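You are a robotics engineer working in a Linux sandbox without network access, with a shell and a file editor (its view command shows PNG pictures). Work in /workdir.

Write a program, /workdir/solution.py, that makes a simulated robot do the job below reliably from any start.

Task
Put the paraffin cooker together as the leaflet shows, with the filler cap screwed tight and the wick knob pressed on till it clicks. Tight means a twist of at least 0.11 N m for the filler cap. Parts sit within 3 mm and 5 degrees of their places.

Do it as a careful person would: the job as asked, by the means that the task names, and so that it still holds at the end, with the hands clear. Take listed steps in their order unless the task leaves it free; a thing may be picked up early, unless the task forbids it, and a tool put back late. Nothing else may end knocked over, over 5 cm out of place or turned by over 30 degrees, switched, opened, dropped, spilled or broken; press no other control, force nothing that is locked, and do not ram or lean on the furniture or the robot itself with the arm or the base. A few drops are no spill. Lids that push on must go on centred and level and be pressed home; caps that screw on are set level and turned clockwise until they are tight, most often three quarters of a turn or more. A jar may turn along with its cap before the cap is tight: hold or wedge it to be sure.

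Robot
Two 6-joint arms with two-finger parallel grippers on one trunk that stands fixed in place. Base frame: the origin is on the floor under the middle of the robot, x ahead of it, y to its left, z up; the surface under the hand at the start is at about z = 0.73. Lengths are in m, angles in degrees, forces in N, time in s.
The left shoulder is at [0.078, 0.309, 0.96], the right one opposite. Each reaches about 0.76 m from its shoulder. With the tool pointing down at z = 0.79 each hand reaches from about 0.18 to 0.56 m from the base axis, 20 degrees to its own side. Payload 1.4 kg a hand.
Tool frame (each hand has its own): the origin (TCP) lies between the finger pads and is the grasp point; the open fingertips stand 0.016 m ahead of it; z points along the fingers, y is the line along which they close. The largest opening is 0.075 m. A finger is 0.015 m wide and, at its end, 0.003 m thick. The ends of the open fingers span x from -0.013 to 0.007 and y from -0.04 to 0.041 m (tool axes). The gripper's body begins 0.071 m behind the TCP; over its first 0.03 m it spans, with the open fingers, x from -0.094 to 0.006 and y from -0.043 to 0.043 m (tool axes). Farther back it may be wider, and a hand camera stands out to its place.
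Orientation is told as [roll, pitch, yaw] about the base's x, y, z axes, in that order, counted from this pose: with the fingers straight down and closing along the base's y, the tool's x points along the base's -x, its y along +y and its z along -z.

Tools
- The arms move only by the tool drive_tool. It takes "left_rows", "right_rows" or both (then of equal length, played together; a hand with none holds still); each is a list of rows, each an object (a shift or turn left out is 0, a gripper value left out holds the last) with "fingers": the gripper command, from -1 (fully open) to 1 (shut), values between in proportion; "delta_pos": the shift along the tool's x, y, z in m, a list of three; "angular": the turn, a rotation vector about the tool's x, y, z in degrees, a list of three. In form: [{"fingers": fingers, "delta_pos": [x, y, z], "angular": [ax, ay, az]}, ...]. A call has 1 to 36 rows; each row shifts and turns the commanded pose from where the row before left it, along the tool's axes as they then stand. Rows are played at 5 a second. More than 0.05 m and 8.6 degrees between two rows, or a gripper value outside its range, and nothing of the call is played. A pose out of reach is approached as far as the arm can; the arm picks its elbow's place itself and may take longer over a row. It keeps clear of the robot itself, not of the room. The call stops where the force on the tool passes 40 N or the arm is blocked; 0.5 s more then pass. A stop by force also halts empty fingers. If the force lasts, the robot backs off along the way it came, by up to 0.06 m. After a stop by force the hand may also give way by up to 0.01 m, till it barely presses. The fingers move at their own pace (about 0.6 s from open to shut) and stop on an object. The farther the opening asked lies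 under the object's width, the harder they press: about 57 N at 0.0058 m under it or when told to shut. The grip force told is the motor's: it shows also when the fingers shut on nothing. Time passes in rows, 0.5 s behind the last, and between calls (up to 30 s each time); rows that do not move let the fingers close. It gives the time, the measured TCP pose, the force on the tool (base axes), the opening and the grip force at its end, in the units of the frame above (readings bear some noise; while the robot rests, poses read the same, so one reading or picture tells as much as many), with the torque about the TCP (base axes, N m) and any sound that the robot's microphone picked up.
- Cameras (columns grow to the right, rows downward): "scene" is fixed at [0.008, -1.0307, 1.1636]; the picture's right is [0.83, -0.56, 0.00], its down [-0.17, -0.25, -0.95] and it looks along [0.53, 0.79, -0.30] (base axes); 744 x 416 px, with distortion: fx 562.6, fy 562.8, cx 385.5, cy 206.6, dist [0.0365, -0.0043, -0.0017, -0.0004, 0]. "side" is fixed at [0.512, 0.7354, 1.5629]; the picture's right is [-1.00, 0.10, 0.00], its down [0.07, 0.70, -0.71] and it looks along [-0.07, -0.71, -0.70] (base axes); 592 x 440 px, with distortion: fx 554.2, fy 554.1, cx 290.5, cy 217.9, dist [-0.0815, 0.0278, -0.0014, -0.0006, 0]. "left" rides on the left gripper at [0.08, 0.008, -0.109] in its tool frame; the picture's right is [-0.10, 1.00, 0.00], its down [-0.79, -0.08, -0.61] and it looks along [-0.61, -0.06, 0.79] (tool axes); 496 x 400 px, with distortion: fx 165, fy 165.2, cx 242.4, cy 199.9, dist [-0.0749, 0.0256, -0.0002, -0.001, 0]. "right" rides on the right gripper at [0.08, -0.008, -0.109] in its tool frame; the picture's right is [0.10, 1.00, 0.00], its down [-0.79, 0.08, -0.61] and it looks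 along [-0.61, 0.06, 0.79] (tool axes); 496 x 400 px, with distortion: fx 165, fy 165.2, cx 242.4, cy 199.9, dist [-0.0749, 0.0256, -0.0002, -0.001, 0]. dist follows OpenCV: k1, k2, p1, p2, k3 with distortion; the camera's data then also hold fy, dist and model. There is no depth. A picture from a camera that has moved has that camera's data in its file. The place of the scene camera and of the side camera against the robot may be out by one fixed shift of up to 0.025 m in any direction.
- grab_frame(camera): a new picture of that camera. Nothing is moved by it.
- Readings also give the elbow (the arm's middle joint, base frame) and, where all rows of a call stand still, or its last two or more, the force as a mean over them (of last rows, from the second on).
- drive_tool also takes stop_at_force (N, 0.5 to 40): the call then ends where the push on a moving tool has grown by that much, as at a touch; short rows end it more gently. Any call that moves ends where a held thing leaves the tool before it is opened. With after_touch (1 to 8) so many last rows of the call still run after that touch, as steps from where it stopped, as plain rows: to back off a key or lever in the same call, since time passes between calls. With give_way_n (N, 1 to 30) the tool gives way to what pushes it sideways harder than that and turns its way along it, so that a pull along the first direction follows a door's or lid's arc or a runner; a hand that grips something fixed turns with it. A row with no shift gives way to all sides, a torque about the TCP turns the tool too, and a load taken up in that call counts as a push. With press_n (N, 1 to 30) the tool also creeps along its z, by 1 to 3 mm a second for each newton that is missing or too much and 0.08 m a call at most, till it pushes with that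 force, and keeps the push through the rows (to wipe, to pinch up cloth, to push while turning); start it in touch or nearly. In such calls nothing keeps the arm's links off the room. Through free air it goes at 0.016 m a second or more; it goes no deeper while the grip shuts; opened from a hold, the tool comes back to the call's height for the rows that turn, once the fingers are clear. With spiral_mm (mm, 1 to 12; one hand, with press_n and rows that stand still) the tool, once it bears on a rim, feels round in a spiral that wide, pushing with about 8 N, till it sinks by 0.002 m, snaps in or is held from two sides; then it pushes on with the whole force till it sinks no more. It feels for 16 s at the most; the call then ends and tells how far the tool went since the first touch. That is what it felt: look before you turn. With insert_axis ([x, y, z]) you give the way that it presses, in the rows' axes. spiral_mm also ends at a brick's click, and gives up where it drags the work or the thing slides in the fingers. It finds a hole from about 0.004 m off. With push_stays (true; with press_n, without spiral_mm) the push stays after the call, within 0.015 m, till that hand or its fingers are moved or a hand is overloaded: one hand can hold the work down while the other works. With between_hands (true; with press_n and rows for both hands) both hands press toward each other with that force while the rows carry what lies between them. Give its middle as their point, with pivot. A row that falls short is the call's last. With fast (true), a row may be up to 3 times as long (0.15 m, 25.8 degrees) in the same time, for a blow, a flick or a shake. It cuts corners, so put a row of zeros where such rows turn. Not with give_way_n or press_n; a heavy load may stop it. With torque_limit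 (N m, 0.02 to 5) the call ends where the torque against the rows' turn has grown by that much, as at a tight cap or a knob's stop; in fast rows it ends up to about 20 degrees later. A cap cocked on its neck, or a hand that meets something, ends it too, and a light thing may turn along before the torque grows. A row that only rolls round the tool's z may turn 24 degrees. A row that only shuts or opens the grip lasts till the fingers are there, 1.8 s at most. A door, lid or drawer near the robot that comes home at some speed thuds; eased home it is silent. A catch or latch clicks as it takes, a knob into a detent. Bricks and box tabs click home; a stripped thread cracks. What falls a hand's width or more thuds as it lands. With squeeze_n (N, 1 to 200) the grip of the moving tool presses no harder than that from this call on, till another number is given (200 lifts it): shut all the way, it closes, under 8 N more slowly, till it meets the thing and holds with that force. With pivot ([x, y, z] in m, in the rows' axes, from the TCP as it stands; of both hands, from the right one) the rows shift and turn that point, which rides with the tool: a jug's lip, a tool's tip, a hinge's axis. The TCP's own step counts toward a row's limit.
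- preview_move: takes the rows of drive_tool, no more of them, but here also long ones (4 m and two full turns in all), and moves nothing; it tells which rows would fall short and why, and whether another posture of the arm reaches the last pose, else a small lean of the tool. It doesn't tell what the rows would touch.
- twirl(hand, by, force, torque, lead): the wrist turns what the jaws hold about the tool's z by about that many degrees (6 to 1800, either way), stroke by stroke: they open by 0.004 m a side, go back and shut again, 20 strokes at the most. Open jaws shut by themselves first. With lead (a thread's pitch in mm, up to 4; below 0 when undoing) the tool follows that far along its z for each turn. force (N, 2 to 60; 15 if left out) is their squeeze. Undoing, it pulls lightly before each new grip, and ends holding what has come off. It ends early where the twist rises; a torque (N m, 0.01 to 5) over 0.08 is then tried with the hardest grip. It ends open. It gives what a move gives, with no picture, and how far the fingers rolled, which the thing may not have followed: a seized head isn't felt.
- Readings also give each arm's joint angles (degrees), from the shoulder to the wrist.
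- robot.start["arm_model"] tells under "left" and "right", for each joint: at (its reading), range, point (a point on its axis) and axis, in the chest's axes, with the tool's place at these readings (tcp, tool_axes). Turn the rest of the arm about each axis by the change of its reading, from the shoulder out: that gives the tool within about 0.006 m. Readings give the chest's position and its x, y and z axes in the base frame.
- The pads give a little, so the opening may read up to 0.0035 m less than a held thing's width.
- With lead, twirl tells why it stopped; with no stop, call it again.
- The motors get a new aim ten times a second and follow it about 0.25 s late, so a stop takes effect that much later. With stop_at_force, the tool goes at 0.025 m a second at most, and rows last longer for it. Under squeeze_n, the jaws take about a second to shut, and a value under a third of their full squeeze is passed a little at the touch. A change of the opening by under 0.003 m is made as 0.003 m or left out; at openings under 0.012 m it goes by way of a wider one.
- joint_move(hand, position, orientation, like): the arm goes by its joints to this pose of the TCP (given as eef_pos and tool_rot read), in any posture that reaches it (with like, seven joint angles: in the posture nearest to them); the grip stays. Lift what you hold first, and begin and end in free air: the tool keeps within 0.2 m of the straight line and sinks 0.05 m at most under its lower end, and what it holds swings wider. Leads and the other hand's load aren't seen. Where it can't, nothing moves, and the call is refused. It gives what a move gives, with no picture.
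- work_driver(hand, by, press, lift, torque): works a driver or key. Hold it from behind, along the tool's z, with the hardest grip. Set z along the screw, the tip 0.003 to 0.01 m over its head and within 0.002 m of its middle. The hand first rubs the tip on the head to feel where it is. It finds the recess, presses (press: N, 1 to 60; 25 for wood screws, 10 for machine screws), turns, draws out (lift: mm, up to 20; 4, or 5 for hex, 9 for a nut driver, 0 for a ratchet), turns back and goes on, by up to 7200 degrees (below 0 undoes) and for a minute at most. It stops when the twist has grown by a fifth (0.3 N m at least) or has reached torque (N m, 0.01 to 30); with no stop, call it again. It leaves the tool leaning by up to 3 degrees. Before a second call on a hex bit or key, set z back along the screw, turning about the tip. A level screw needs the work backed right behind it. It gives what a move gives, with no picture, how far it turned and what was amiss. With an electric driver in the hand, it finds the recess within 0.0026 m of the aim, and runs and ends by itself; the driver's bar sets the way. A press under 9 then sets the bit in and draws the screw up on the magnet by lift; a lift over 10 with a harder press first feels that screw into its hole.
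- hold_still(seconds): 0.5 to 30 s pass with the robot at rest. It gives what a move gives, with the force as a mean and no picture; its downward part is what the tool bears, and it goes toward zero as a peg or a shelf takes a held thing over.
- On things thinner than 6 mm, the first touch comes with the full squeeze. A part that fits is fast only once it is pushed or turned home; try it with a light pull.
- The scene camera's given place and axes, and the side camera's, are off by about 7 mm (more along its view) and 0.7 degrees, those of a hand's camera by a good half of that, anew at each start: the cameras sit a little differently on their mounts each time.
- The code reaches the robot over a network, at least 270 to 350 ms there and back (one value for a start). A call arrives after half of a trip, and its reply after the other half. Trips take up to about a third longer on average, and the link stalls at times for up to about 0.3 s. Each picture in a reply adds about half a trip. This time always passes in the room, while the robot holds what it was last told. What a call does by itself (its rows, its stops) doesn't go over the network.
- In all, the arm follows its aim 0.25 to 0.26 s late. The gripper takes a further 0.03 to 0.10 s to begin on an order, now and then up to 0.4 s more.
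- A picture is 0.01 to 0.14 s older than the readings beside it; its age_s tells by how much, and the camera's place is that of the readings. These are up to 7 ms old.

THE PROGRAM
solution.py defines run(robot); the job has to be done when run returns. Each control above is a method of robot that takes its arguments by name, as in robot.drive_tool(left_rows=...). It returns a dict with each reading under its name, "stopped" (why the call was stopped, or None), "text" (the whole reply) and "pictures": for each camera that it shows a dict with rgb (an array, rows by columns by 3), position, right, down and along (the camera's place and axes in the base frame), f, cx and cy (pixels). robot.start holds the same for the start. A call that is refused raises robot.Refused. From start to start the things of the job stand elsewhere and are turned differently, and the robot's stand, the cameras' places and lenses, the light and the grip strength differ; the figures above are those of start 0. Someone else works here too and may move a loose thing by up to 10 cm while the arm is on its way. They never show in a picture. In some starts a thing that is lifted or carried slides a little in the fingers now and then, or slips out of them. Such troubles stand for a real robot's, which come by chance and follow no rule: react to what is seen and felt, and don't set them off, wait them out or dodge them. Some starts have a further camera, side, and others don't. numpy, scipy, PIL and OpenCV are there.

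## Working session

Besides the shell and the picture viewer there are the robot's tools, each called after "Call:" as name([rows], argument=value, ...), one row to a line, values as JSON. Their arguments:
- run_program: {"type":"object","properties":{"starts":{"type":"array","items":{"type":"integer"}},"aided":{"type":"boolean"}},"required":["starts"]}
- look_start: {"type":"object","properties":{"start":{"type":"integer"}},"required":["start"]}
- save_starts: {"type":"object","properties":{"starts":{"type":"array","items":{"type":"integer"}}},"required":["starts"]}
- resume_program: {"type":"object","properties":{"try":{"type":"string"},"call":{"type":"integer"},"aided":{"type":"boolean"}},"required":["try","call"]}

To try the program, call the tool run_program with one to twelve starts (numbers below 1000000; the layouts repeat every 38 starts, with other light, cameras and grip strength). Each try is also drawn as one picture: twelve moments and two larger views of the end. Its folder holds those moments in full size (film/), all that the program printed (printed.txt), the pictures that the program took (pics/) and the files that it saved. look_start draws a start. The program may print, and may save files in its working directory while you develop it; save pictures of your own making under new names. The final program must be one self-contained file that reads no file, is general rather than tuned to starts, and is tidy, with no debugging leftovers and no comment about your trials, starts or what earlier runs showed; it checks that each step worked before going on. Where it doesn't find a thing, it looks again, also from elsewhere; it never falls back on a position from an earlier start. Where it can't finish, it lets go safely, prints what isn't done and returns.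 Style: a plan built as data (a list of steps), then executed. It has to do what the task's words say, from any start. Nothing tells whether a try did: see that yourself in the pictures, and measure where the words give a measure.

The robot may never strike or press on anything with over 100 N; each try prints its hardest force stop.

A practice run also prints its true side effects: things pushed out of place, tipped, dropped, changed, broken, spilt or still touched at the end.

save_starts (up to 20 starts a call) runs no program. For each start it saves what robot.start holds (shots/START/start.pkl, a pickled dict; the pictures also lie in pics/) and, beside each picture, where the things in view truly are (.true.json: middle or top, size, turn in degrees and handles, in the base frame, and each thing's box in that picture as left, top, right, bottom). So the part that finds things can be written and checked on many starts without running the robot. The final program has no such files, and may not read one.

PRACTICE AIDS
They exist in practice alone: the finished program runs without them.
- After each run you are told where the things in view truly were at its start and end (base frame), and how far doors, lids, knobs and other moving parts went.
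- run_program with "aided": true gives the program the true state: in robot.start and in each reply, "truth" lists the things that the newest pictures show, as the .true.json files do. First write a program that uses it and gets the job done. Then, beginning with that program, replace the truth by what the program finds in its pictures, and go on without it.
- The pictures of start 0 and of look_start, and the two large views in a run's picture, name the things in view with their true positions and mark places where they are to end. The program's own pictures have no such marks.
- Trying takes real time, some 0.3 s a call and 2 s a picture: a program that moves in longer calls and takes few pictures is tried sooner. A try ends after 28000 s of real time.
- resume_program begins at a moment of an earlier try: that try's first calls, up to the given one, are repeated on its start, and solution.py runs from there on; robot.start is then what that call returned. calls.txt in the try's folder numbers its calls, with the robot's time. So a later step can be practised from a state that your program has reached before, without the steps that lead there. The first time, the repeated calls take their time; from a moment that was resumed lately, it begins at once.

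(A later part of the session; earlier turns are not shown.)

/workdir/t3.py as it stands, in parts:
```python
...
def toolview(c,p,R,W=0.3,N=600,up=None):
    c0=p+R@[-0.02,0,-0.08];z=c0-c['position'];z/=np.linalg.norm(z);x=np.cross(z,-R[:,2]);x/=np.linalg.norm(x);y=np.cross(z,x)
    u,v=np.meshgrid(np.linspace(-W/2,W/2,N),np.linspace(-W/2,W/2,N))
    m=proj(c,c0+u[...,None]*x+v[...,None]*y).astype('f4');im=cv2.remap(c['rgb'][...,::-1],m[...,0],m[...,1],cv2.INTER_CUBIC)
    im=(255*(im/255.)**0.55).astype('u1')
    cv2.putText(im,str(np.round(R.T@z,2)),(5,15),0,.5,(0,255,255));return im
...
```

View /workdir/v/a.png

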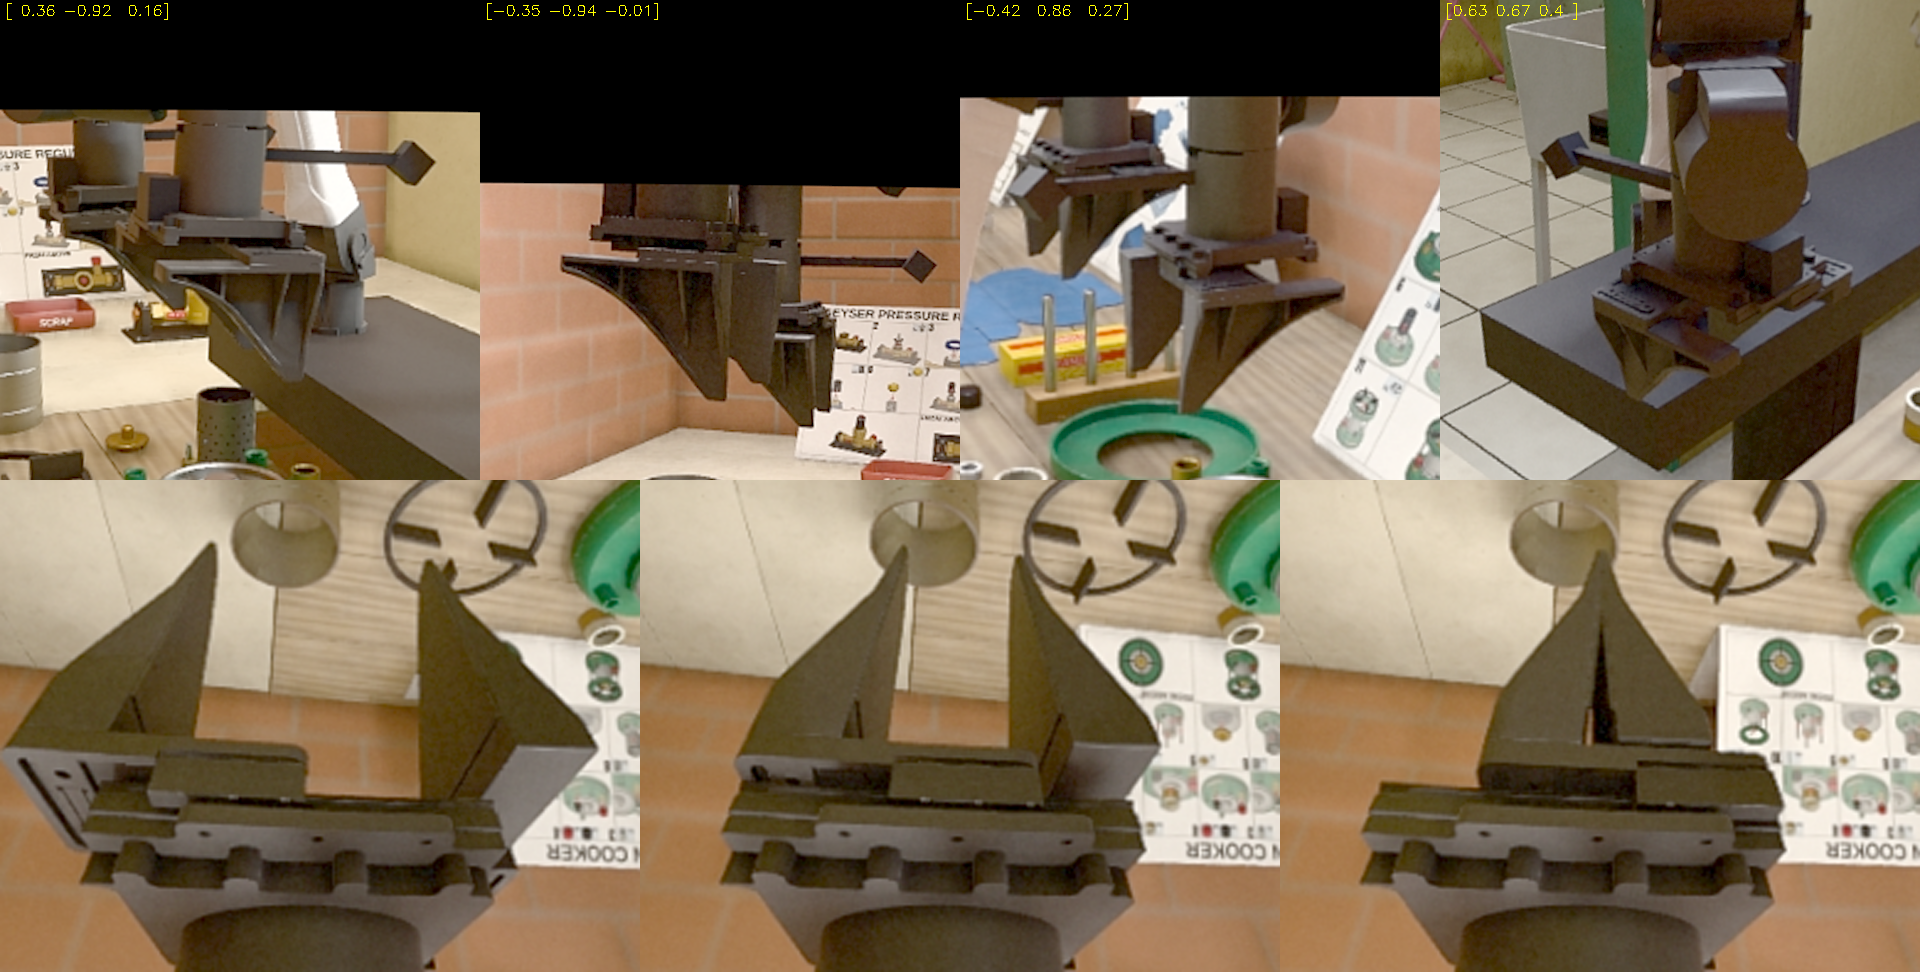

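```bash
cd /workdir; cat > src/geom.py <<'E'
"""Assembles a paraffin cooker with two arms, steering by the hand cameras."""
import cv2
import numpy as np
from scipy.spatial import ConvexHull

# --------------------------------------------------------------------------- geometry

DEG = np.pi / 180
MM = 1e-3
TABLE = 0.73
UP = np.array([0.0, 0.0, 1.0])


def rot_x(a):
    c, s = np.cos(a), np.sin(a)
    return np.array([[1, 0, 0], [0, c, -s], [0, s, c]])


def rot_y(a):
    c, s = np.cos(a), np.sin(a)
    return np.array([[c, 0, s], [0, 1, 0], [-s, 0, c]])


def rot_z(a):
    c, s = np.cos(a), np.sin(a)
    return np.array([[c, -s, 0], [s, c, 0], [0, 0, 1]])


def rot_of(vector):
    return cv2.Rodrigues(np.array(vector, float))[0]


def vector_of(R):
    v = np.array([R[2, 1] - R[1, 2], R[0, 2] - R[2, 0], R[1, 0] - R[0, 1]]) / 2
    s, c = np.linalg.norm(v), (np.trace(R) - 1) / 2
    if s < 1e-6:
        return v if c > 0 else cv2.Rodrigues(np.array(R, float))[0].ravel()
    return v / s * np.arctan2(s, c)


def frame(p=(0, 0, 0), R=None):
    T = np.eye(4)
    T[:3, 3] = p
    if R is not None:
        T[:3, :3] = R
    return T


def inverse(T):
    return frame(-T[:3, :3].T @ T[:3, 3], T[:3, :3].T)


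def apply(T, points):
    return np.asarray(points, float) @ T[:3, :3].T + T[:3, 3]


def nudge(x):
    """The frame for a shift x[:3] and a turn x[3:]."""
    return frame(x[:3], rot_of(x[3:]))


def shifted(T, by):
    return frame(T[:3, 3] + by, T[:3, :3])


def unit(v):
    return v / (np.linalg.norm(v, axis=-1, keepdims=True) + 1e-12)


def wrap(a, period=2 * np.pi):
    return (a + period / 2) % period - period / 2


def angle_between(a, b):
    return np.arctan2(np.linalg.norm(np.cross(a, b)), np.dot(a, b))


E
cat > src/shape.py <<'E'
# --------------------------------------------------------------------------- shapes

# Colour directions along which a material stands out from what lies behind it.
ANY, GREEN, RED, DARK, LIGHT, BRASS = range(6)
TINTS = np.array([[0, 0, 0], [-1.0, 0.9, 0.1], [0.7, -1.0, 0.0], [-0.58, -0.58, -0.58],
                  [0.58, 0.58, 0.58], [0.6, 0.3, -1.0]])


class Lathe:
    """A solid of revolution about an upright axis through `at`.

    The profile (r, z in mm) runs from the bottom outward, up and back in. `marks` has a letter
    for each corner: 's' is an edge where it is on the outline, 'c' is one wherever it is seen,
    '.' is none. A capital makes the outline of the face that follows an edge too, as does '|'.
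    """

    def __init__(self, profile, marks, tint=ANY, at=(0, 0)):
        self.rz = np.array(profile, float) * MM
        self.marks, self.tint = marks, tint
        self.at = np.array([at[0], at[1], 0.0]) * MM
        step = np.diff(self.rz, axis=0)
        self.normals = unit(np.c_[step[:, 1], -step[:, 0]])

    def edges(self, eye, spacing):
        """Points, tangents, outward directions and tints of the edges for an eye."""
        e, out = eye - self.at, []
        far, bearing = np.hypot(e[0], e[1]), np.arctan2(e[1], e[0])
        last = len(self.normals) - 1
        for i, ((r, z), mark) in enumerate(zip(self.rz, self.marks)):
            n0, n1 = self.normals[max(i - 1, 0)], self.normals[min(i, last)]
            if mark in 'sScC':
                count = int(np.clip(2 * np.pi * r / spacing, 14, 110))
                a = (np.arange(count) + 0.5) * 2 * np.pi / count
                radial = np.c_[np.cos(a), np.sin(a), 0 * a]
                dr, dz = radial @ e - r, e[2] - z
                outline = (n0[0] * dr + n0[1] * dz > 0) != (n1[0] * dr + n1[1] * dz > 0)
                keep = outline | (mark in 'cC')
                n = unit(n0 + n1)
                out.append(np.c_[self.at + radial * r + UP * z, -np.sin(a), np.cos(a), 0 * a,
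                                 radial * n[0] + UP * n[1], outline * self.tint][keep])
            if mark in 'SC|' and i <= last and abs(n1[0]) > 0.2:
                cosine = (r - n1[1] * (e[2] - z) / n1[0]) / max(far, 1e-9)
                if abs(cosine) < 0.98:
                    r1, z1 = self.rz[i + 1]
                    count = int(np.clip(np.hypot(r1 - r, z1 - z) / spacing, 2, 30))
                    t = ((np.arange(count) + 0.5) / count)[:, None]
                    for a in (bearing + np.arccos(cosine), bearing - np.arccos(cosine)):
                        radial = np.array([np.cos(a), np.sin(a), 0])
                        start, run = self.at + radial * r + UP * z, radial * (r1 - r) + UP * (z1 - z)
                        rest = np.r_[unit(run), radial * n1[0] + UP * n1[1], self.tint]
                        out.append(np.c_[start + t * run, np.tile(rest, (count, 1))])
        return out

    def first_hit(self, start, run):
        """For each ray start + t * run, the least t > 0 at which it meets the solid."""
        p = start - self.at
        (r0, z0), (dr, dz) = self.rz[:-1].T, np.diff(self.rz, axis=0).T
        dz = np.where(np.abs(dz) < 2e-5, 2e-5, dz)
        k0, k1 = dz * r0 + dr * (p[:, 2:] - z0), dr * run[:, 2:]
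        a = dz ** 2 * (run[:, :2] ** 2).sum(1)[:, None] - k1 ** 2
        b = dz ** 2 * (p[:, :2] * run[:, :2]).sum(1)[:, None] - k0 * k1
        c = dz ** 2 * (p[:, :2] ** 2).sum(1)[:, None] - k0 ** 2
        best = np.full(len(p), np.inf)
        with np.errstate(invalid='ignore', divide='ignore'):
            root = np.sqrt(b * b - a * c)
            for t in ((-b - root) / a, (-b + root) / a):
                s = (p[:, 2:] + t * run[:, 2:] - z0) / dz
                best = np.minimum(best, np.where((t > 0) & (s >= 0) & (s <= 1), t, np.inf).min(1))
        return best


class Block:
    """A convex solid, given by its corners in mm; `lines` are pairs of corners that show as edges."""

    def __init__(self, corners, lines=(), tint=ANY):
        self.corners = np.array(corners, float) * MM
        self.planes = np.unique(ConvexHull(self.corners).equations.round(7), axis=0)
        self.lines, self.tint = lines, tint

    def edges(self, eye, spacing):
        out = []
        for i, j in self.lines:
            a, b = self.corners[i], self.corners[j]
            faces = self.planes[np.abs(self.planes @ np.r_[(a + b) / 2, 1]) < 1e-5]
            facing = faces @ np.r_[eye, 1] > 0
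            if facing.any() and not facing.all():
                count = int(np.clip(np.linalg.norm(b - a) / spacing, 2, 30))
                t = ((np.arange(count) + 0.5) / count)[:, None]
                rest = np.r_[unit(b - a), unit(faces[:, :3].sum(0)), self.tint]
                out.append(np.c_[a + t * (b - a), np.tile(rest, (count, 1))])
        return out

    def first_hit(self, start, run, grow=0.0):
        height = start @ self.planes[:, :3].T + self.planes[:, 3] - grow
        slope = run @ self.planes[:, :3].T
        t = -height / np.where(np.abs(slope) < 1e-12, 1e-12, slope)
        enter = np.maximum(np.where(slope < 0, t, -np.inf).max(1), 0)
        leave = np.where(slope >= 0, t, np.inf).min(1)
        return np.where(enter < leave, enter, np.inf)


def box(low, high, turn=0.0, tint=ANY, shows=True):
    corners = np.array([(x, y, z) for x in (low[0], high[0]) for y in (low[1], high[1])
                        for z in (low[2], high[2])], float)
    lines = [(i, i | bit) for i in range(8) for bit in (1, 2, 4) if not i & bit]
    return Block(corners @ rot_z(turn).T, lines if shows else (), tint)


E
cat > src/view.py <<'E'
# --------------------------------------------------------------------------- pictures

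class Picture:
    """One camera picture with its lens; points are given in the camera's frame."""

    def __init__(self, data):
        self.rgb = np.asarray(data['rgb'], np.float32)
        self.smooth = cv2.GaussianBlur(self.rgb, (0, 0), 0.6)
        self.focal = np.array([data['f'], data.get('fy', data['f'])], float)
        self.centre = np.array([data['cx'], data['cy']], float)
        self.dist = np.array(data.get('dist', [0] * 5), float)
        u, _, vt = np.linalg.svd(np.array([data['right'], data['down'], data['along']], float).T)
        self.told = frame(data['position'], u @ vt)

    def project(self, X):
        z = np.maximum(X[..., 2], 1e-3)
        x, y = X[..., 0] / z, X[..., 1] / z
        k1, k2, p1, p2, k3 = self.dist
        r = x * x + y * y
        q = np.minimum(r, 4.5)
        k = 1 + q * (k1 + q * (k2 + q * k3))
        return np.stack([x * k + 2 * p1 * x * y + p2 * (r + 2 * x * x),
                         y * k + p1 * (r + 2 * y * y) + 2 * p2 * x * y], -1) * self.focal + self.centre

    def inside(self, uv, margin=4):
        rows, columns = self.rgb.shape[:2]
        return ((uv >= margin) & (uv < [columns - 1 - margin, rows - 1 - margin])).all(-1)

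    def sample(self, uv):
        flat = uv.reshape(-1, 2).astype(np.float32)
        count = len(flat)
        flat = np.r_[flat, np.zeros((-count % 512 or 512, 2), np.float32)].reshape(-1, 512, 2)
        values = cv2.remap(self.smooth, flat, None, cv2.INTER_LINEAR, borderMode=cv2.BORDER_REPLICATE)
        return values.reshape(-1, 3)[:count].reshape(uv.shape[:-1] + (3,))

    def across(self, X, tangent, outward):
        """Picture places of edge points and the edges' outward normals there."""
        uv = self.project(X)
        t = unit(self.project(X + 1e-4 * tangent) - uv)
        n = np.stack([t[..., 1], -t[..., 0]], -1)
        side = ((self.project(X + 1e-4 * outward) - uv) * n).sum(-1, keepdims=True)
        return uv, np.where(side < 0, -n, n)

    def contrast(self, uv, normal, tint, offsets):
        """How strong an edge of the right colour is at each offset along the normals."""
        steps = np.r_[offsets[0] - 0.5, offsets, offsets[-1] + 0.5]
        places = uv[:, None] + normal[:, None] * steps[:, None]
        along = 0.8 * np.c_[-normal[:, 1], normal[:, 0]][:, None]
        values = (self.sample(places + along) + self.sample(places - along)) / 2
        return edge_strength(values[:, :-2] - values[:, 2:], tint[:, None])


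def edge_strength(step, tint):
    """The part of a colour step (inside less outside) that speaks for an edge of this tint."""
    return np.where(tint == ANY, np.linalg.norm(step, axis=-1), (step * TINTS[tint]).sum(-1) * 1.5)


def hidden(solids, points, eye):
    """Which points the solids hide from the eye; all in the solids' frame."""
    run = eye - points
    out = np.zeros(len(points), bool)
    for solid in solids:
        out |= solid.first_hit(points, run) < 1
    return out


def edge_points(solids, eye, spacing):
    """The edge points of a shape that the shape itself leaves in view."""
    rows = [r for solid in solids for r in solid.edges(eye, spacing)]
    if not rows:
        return np.zeros((0, 10))
    E = np.concatenate(rows)
    return E[~hidden(solids, E[:, :3] + 0.4 * MM * E[:, 6:9], eye)]


E
cat > src/hand.py <<'E'
# --------------------------------------------------------------------------- the hand's shape

# Cuts through a finger, in mm in the tool frame: z, least x, greatest x, thickness.
FINGER = [(16, -8, 5, 3), (0, -20, 6.5, 7.5), (-20, -36, 9, 17), (-40, -57, 12, 26),
          (-59, -92, 15, 28), (-71, -92, 15, 28)]


def hand_blocks(opening):
    """Convex pieces of the gripper in the tool frame."""
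    blocks = [box((-94, -45, -101), (8, 45, -60), shows=False),
              box((-80, -31, -230), (-13, 31, -101), shows=False)]
    for side in (-1, 1):
        for pair in zip(FINGER, FINGER[1:]):
            blocks.append(Block([(x, side * (opening / MM / 2 + y), z) for z, x0, x1, thick in pair
                                 for x in (x0, x1) for y in (0, thick)]))
    return blocks


E
cat > dev.py <<'E'
import pickle,json,glob,sys,time
for f in('geom','shape','view','hand'): exec(open(f'/workdir/src/{f}.py').read())
np.set_printoptions(precision=2,suppress=True,linewidth=200)
R0=np.diag([-1.,1,-1])
def rpy(a): return rot_z(a[2]*DEG)@rot_y(a[1]*DEG)@rot_x(a[0]*DEG)@R0
def virtual(pic,Tc,c0,W,N,pts=(),gamma=1):
    """picture re-projected to look straight at c0; pts: list of (points, colour)"""
    eye=Tc[:3,3];z=unit(c0-eye);x=unit(np.cross(z,UP));y=np.cross(z,x);d=np.linalg.norm(c0-eye)
    u,v=np.meshgrid(np.linspace(-W/2,W/2,N),np.linspace(-W/2,W/2,N))
    m=pic.project(apply(inverse(Tc),c0+u[...,None]*x+v[...,None]*y)).astype('f4')
    im=cv2.remap(pic.rgb[...,::-1],m[...,0],m[...,1],cv2.INTER_CUBIC);im=np.ascontiguousarray((255*(np.clip(im,0,255)/255)**gamma).astype('u1'))
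    for P,col in pts:
        q=P-eye;k=d/(q@z);uv=(np.c_[q@x*k,q@y*k]/W+.5)*(N-1)
        for a in uv:
            if np.abs(a).max()<1e4: cv2.circle(im,tuple((a*16).astype(int).tolist()),14,col,-1,cv2.LINE_AA,4)
    return im
def grid(ims,cols,out='v/a.png'):
    H=max(i.shape[0] for i in ims);W=max(i.shape[1] for i in ims);rows=(len(ims)+cols-1)//cols
    M=np.zeros((rows*H,cols*W,3),np.uint8)
    for k,i in enumerate(ims): M[k//cols*H:k//cols*H+i.shape[0],k%cols*W:k%cols*W+i.shape[1]]=i
    cv2.imwrite(out,M)
def truth(s):
    th={}
    for f in sorted(glob.glob(f'shots/{s}/pics/*.true.json')):
        for t in json.load(open(f))['things']: th[t['name']]=t
    return th
E
cat > t4.py <<'E'
from dev import *
c=[]
for s in range(38):
    st=pickle.load(open(f'shots/{s}/start.pkl','rb'));p=Picture(st['pictures']['scene']);t=np.array(truth(s)['cooker tank']['centre'])
    d=p.told[:3,3]-t;c.append((np.linalg.norm(d)/p.focal[0],np.degrees(np.arcsin(d[2]/np.linalg.norm(d))),s,p,t))
c.sort(key=lambda a:a[0])
print([(round(a[0]*1e3,2),round(a[1]),a[2]) for a in c[:8]])
grid([virtual(a[3],a[3].told,a[4],0.24,600,gamma=.7)[100:520] for a in c[:6]],3)
E
python3 t4.py
```

```text
[(np.float64(1.7), 21, 5), (np.float64(1.71), 23, 7), (np.float64(1.73), 20, 26), (np.float64(1.73), 25, 34), (np.float64(1.75), 22, 3), (np.float64(1.75), 17, 32), (np.float64(1.75), 21, 9), (np.float64(1.76), 20, 37)]
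```

View /workdir/v/a.png

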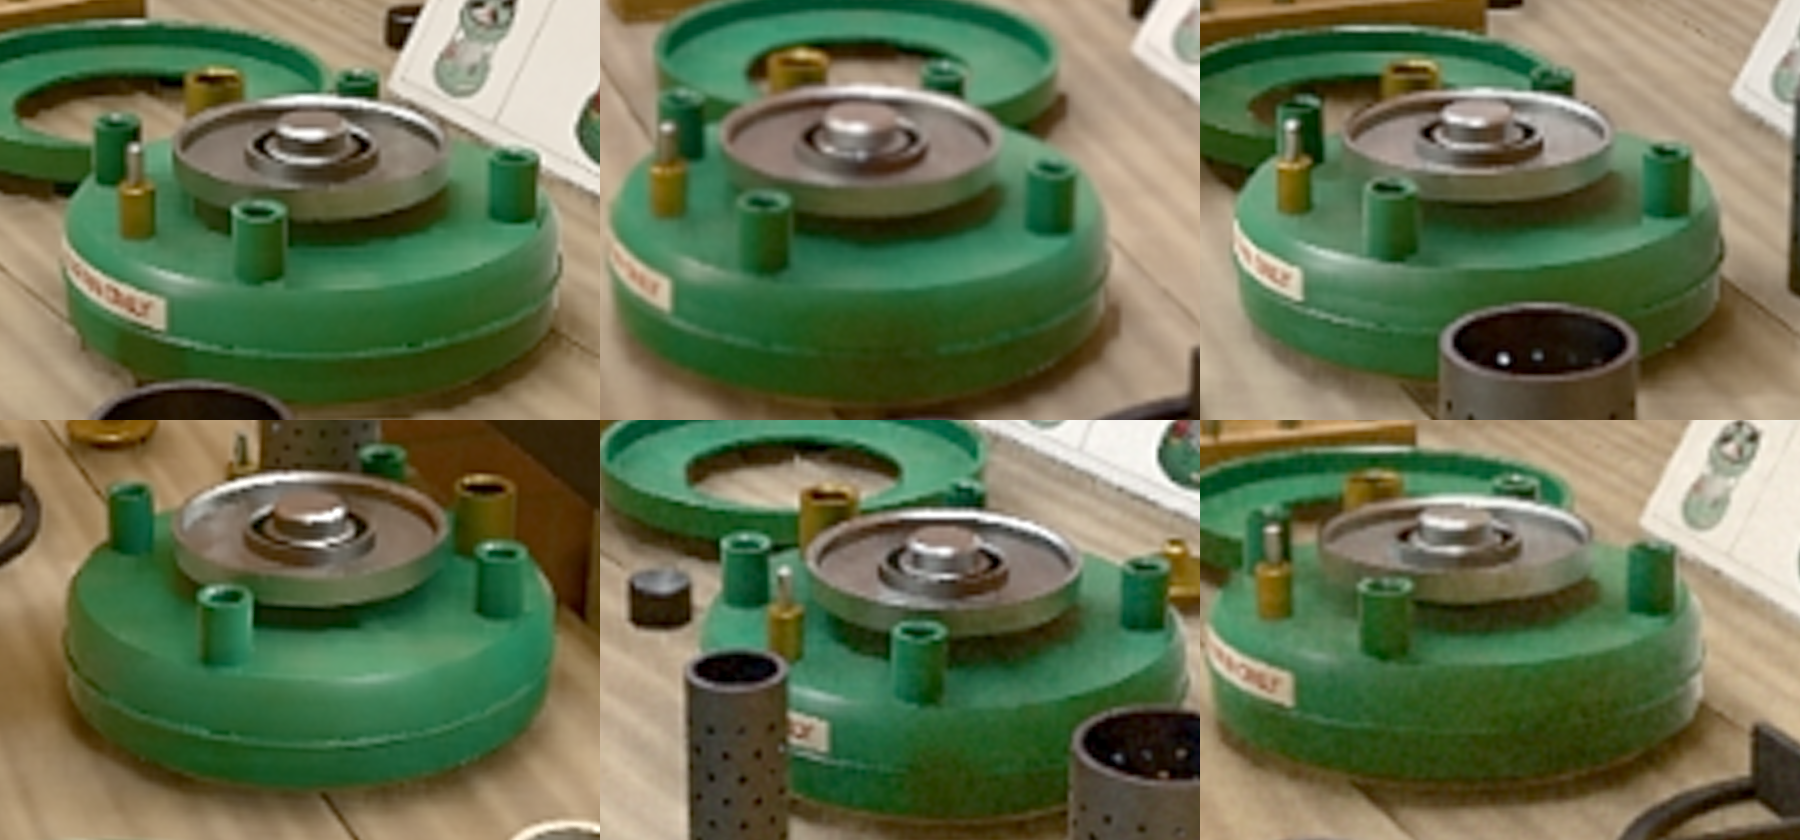

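```bash
cd /workdir; cat > ba.py <<'E'
from dev import *
def find_edges(pic,X,T,N,tint,reach):
    uv,n=pic.across(X,T,N);off=np.arange(-reach,reach+.01,.5)
    S=pic.contrast(uv,n,tint,off)
    a,b,c=S[:,:-2],S[:,1:-1],S[:,2:]
    pk=np.where((b>a)&(b>=c)&(b>6),b,0)
    sub=off[1:-1]+0.25*(a-c)/np.minimum(a-2*b+c,-1e-6)
    idx=np.argsort(-pk,1)[:,:3]
    return uv,n,np.take_along_axis(sub,idx,1),np.take_along_axis(pk,idx,1)
def assoc(off,st,sig):
    w=st/(st+15)*np.exp(-off**2/(2*sig**2))*(st/(st.max(1,keepdims=True)+1e-6))
    W=w.sum(1);return (w*off).sum(1)/(W+1e-9),W/(W+0.25)
def visible(pic,T,shape,occ,spacing=3):
    eye=inverse(T)[:3,3]
    E=edge_points(shape,eye,spacing*np.linalg.norm(eye)/pic.focal[0])
    X=apply(T,E[:,:3]);k=pic.inside(pic.project(X),6)&(X[:,2]>0.3*np.linalg.norm(X,axis=1))
    if occ is not None:
        Tt,blocks=occ;P=apply(Tt,X)
        for b in blocks: k&=~(b.first_hit(P,Tt[:3,3]-P,0.004)<1)
    return E[k],X[k]
def jac(pic,X,n,dX):
    return ((pic.project(X[:,None]+1e-5*dX)-pic.project(X)[:,None])*n[:,None]).sum(-1)/1e-5
def rigid(X,c): 
    return np.concatenate([np.tile(np.eye(3),(len(X),1,1)),np.cross(np.eye(3)[None],(X-c)[:,None])],1)
def coarse(pic,T,shape,occ,span):
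    E,X=visible(pic,T,shape,occ,5)
    if len(E)<20: return T
    uv,n=pic.across(X,E[:,3:6]@T[:3,:3].T,E[:,6:9]@T[:3,:3].T)
    g=np.arange(-span,span+.1,1.);sh=np.stack(np.meshgrid(g,g),-1).reshape(-1,2)
    P=uv[None]+sh[:,None];S=edge_strength(pic.sample(P-1.5*n)-pic.sample(P+1.5*n),E[None,:,9].astype(int))
    sc=(S/(np.abs(S)+25)).mean(1);d=sh[sc.argmax()]
    c=T[:3,3]+T[:3,2]*0.05;J=np.array([(pic.project(c+1e-5*np.cross(a,c))-pic.project(c))/1e-5 for a in np.eye(3)]+[c*1e3]and[(pic.project(c+1e-5*np.cross(a,c))-pic.project(c))/1e-5 for a in np.eye(3)]).T
    w=np.linalg.lstsq(np.vstack([J,c*1e3]),np.r_[d,0],rcond=None)[0]
    return frame(R=rot_of(w))@T
def system(pic,T,shape,occ,sig):
    E,X=visible(pic,T,shape,occ)
    if len(E)<10: return None
    uv,n,off,st=find_edges(pic,X,E[:,3:6]@T[:3,:3].T,E[:,6:9]@T[:3,:3].T,E[:,9].astype(int),max(2,round(2.5*sig)))
    r,w=assoc(off,st,sig)
    return E,X,n,r,w,jac(pic,X,n,rigid(X,0))
PR=np.diag(1/np.array([.02]*3+[.1]*3)**2)
def fit(pic,T,shape,occ,sigs=(4,4,3,3,2,2,1.5,1.5,1,1,.8,.8,.8)):
    for sig in sigs:
        o=system(pic,T,shape,occ,sig)
        if o is None: return T,0,None
        E,X,n,r,w,J=o;H=J.T@(J*w[:,None])
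        T=nudge(np.linalg.solve(H+PR,J.T@(w*r)))@T
    return T,w.mean(),H
def geo_jac(make,g,names,E):
    base=make(g);P=E[:,:3];best=np.full(len(P),9.);li=np.zeros(len(P),int);si=li.copy();tt=np.zeros(len(P))
    for i,L in enumerate(base):
        if not isinstance(L,Lathe): continue
        q=P-L.at;rz=np.c_[np.hypot(q[:,0],q[:,1]),q[:,2]]
        for j in range(len(L.rz)-1):
            d=L.rz[j+1]-L.rz[j];t=np.clip((rz-L.rz[j])@d/(d@d),0,1);e=np.linalg.norm(rz-L.rz[j]-t[:,None]*d,axis=1)
            m=e<best;best[m]=e[m];li[m]=i;si[m]=j;tt[m]=t[m]
    out=np.zeros((len(P),len(names),3))
    for k,nm in enumerate(names):
        alt=make({**g,nm:g[nm]+1e-2})
        for i,(L,A) in enumerate(zip(base,alt)):
            m=(li==i)&(best<1e-5)
            if not m.any(): continue
            d=(A.rz-L.rz)/1e-2;dd=d[si[m]]*(1-tt[m,None])+d[si[m]+1]*tt[m,None]
            out[m,k]=(A.at-L.at)/1e-2+unit((P[m]-L.at)*[1,1,0])*dd[:,:1]+UP*dd[:,1:]
    return out
def bundle(obs,make,g,names,its=8,sig=.8,prior=1.0):
    g0=dict(g)
    for it in range(its):
        shape=make(g);A=np.eye(len(names))/prior**2*10;b=np.array([g0[k]-g[k] for k in names])/prior**2*10;keep=[];Q=[]
        for o in obs:
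            s=system(o['pic'],o['T'],shape,o['occ'],sig)
            if s is None: continue
            E,X,n,r,w,J=s;G=jac(o['pic'],X,n,geo_jac(make,g,names,E)@o['T'][:3,:3].T)
            Hi=np.linalg.inv(J.T@(J*w[:,None])+o.get('PR',PR));B=J.T@(G*w[:,None]);c=J.T@(w*r)
            A+=G.T@(G*w[:,None])-B.T@Hi@B;b+=G.T@(w*r)-B.T@Hi@c;keep.append((o,Hi,B,c));Q.append(w.mean());o['q']=w.mean()
        d=np.linalg.solve(A,b)*1.3
        for k,v in zip(names,d): g[k]=round(float(g[k]+v),3)
        for o,Hi,B,c in keep: o['T']=nudge(Hi@(c-B@d))@o['T']
    print('q',np.mean(Q),{k:round(g[k],1) for k in names});return g
E
cat > t5.py <<'E'
from ba import *
def tank(g):
    from types import SimpleNamespace as NS
    g=NS(**g)
    S=[Lathe([(0,0),(g.r0,0),(g.r1,g.z1),(98,g.z2),(g.r3,g.z3),(g.r4,g.z4),(50,g.z5),(50,g.zd0)],'.sssss..',GREEN),
       Lathe([(50,g.zd0),(g.rd,g.zd0),(g.rd,g.zd),(g.rdi,g.zd),(g.rdi,g.zf),(g.rw,g.zf),(g.rw,g.zw),(g.rwi,g.zw),(g.rwi,g.zg),(g.rbi,g.zg),(g.rbi,g.zb0),(g.rb,g.zb0),(g.rb,86),(0,86)],'.sc....c..c.c.'),
       Lathe([(g.rn,50),(g.rn,g.zn),(g.rni,g.zn),(g.rni,50)],'|cc.',BRASS,(0,g.yn)),
       Lathe([(g.rp0,50),(g.rp0,g.zp0),(g.rp,g.zp0),(g.rp,g.zp),(0,g.zp)],'|c|s.',ANY,(-g.xp,0))]
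    for sx in(-1,1):
        for sy in(-1,1): S.append(Lathe([(g.rs,50),(g.rs,g.zs),(g.rsi,g.zs),(g.rsi,50)],'|cc.',ANY,(sx*g.a,sy*g.a)))
    return S
G=dict(r0=93,r1=96,z1=5,z2=22,r3=96,z3=42,r4=91,z4=51,z5=58,zd0=67,rd=55,zd=78,rdi=52,zf=72,rw=26,zw=77,rwi=23.5,zg=56,rbi=17,zb0=76,rb=14.5,rn=12,zn=82.5,rni=9.5,yn=75,rp0=7,zp0=74,rp=3,zp=86,xp=75,rs=9.5,zs=77.5,rsi=6.5,a=55)
def load(run,tag='cal'):
    obs=[]
    for e in pickle.load(open(f'runs/{run}/log.pkl','rb')):
        if e['tag']!=tag: continue
        t=truth(int(run.split('start')[1])%38)['cooker tank'];h=e['cam'];pic=Picture(e['pic'])
        W=frame(t['centre'][:2]+[TABLE],rot_z((t['yaw']+90)*DEG));tool=frame(e['read'][h+'_eef_pos'],rpy(e['read'][h+'_tool_rot']))
        obs.append(dict(pic=pic,W=W,T=inverse(pic.told)@W,occ=(inverse(tool)@pic.told,hand_blocks(0.075)),tool=tool,h=h,run=run,read=e['read']))
    return obs
def draw(obs,shape,cols=4,W=0.24,N=480):
    ims=[]
    for o in obs:
        E,X=visible(o['pic'],o['T'],shape,o['occ'],2);ims.append(virtual(o['pic'],inverse(o['T']),np.array([0,0,0.06]),W,N,[(E[:,:3],(0,0,255))]))
    grid(ims,cols)
if __name__=='__main__':
    obs=sum([load(r) for r in('004_start36','004_start2','004_start4')],[])
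    sh=tank(G);t=time.time()
    for o in obs:
        o['T']=coarse(o['pic'],o['T'],sh,o['occ'],22);o['T'],o['q'],_=fit(o['pic'],o['T'],sh,o['occ'])
    print(time.time()-t,np.array([o['q'] for o in obs]))
    good=[o for o in obs if o['q']>0.45]
    names=[k for k in G if k not in('zg','z5','zf','rw','rdi','z2')]
    G=bundle(good,tank,G,names,6,1.2,3);G=bundle(good,tank,G,names,8,.7,3)
    pickle.dump((G,[o['T'] for o in obs]),open('v/ba.pkl','wb'))
    good.sort(key=lambda o:np.linalg.norm(o['T'][:3,3]));draw(good[:12:2],tank(G),3,N=620)
E
time python3 t5.py
```

```text
21.19321632385254 [0.64 0.6  0.59 0.58 0.64 0.59 0.65 0.58 0.62 0.51 0.61 0.53 0.59 0.63 0.29 0.33 0.55 0.55 0.53 0.56 0.58 0.54 0.58 0.51 0.56 0.64 0.52 0.44 0.62 0.62 0.57 0.6  0.57 0.57 0.59 0.63 0.59 0.54 0.57
 0.58 0.6  0.56 0.59 0.55 0.63 0.51 0.57 0.57 0.64 0.6  0.57 0.61 0.57 0.57 0.63 0.59 0.52 0.56 0.65 0.59 0.59 0.6  0.6  0.59 0.58 0.42 0.52 0.59 0.58 0.59 0.5  0.48 0.46 0.54 0.63 0.6  0.62 0.5
 0.62 0.48 0.49 0.21 0.51 0.5  0.28 0.47 0.53 0.53 0.21 0.34 0.2  0.38 0.5  0.49 0.52 0.52]
q 0.6909198555360526 {'r0': 87.8, 'r1': 94.1, 'z1': 7.6, 'r3': 96.6, 'z3': 45.3, 'r4': 91.6, 'z4': 55.5, 'zd0': 67.5, 'rd': 53.5, 'zd': 77.3, 'zw': 77.1, 'rwi': 23.4, 'rbi': 17.6, 'zb0': 75.9, 'rb': 13.9, 'rn': 12.2, 'zn': 83.0, 'rni': 9.2, 'yn': 76.2, 'rp0': 6.5, 'zp0': 73.9, 'rp': 2.2, 'zp': 88.1, 'xp': 76.2, 'rs': 8.3, 'zs': 78.6, 'rsi': 6.7, 'a': 56.2}
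q 0.631004767916568 {'r0': 86.2, 'r1': 95.0, 'z1': 10.5, 'r3': 96.7, 'z3': 46.1, 'r4': 92.2, 'z4': 56.2, 'zd0': 69.1, 'rd': 54.4, 'zd': 79.6, 'zw': 78.4, 'rwi': 23.4, 'rbi': 17.7, 'zb0': 77.0, 'rb': 14.3, 'rn': 12.4, 'zn': 83.4, 'rni': 9.0, 'yn': 76.3, 'rp0': 6.6, 'zp0': 74.9, 'rp': 2.1, 'zp': 90.9, 'xp': 76.3, 'rs': 9.5, 'zs': 79.7, 'rsi': 6.3, 'a': 56.1}
real	1m2.793s
user	1m2.185s
sys	0m1.597s
```

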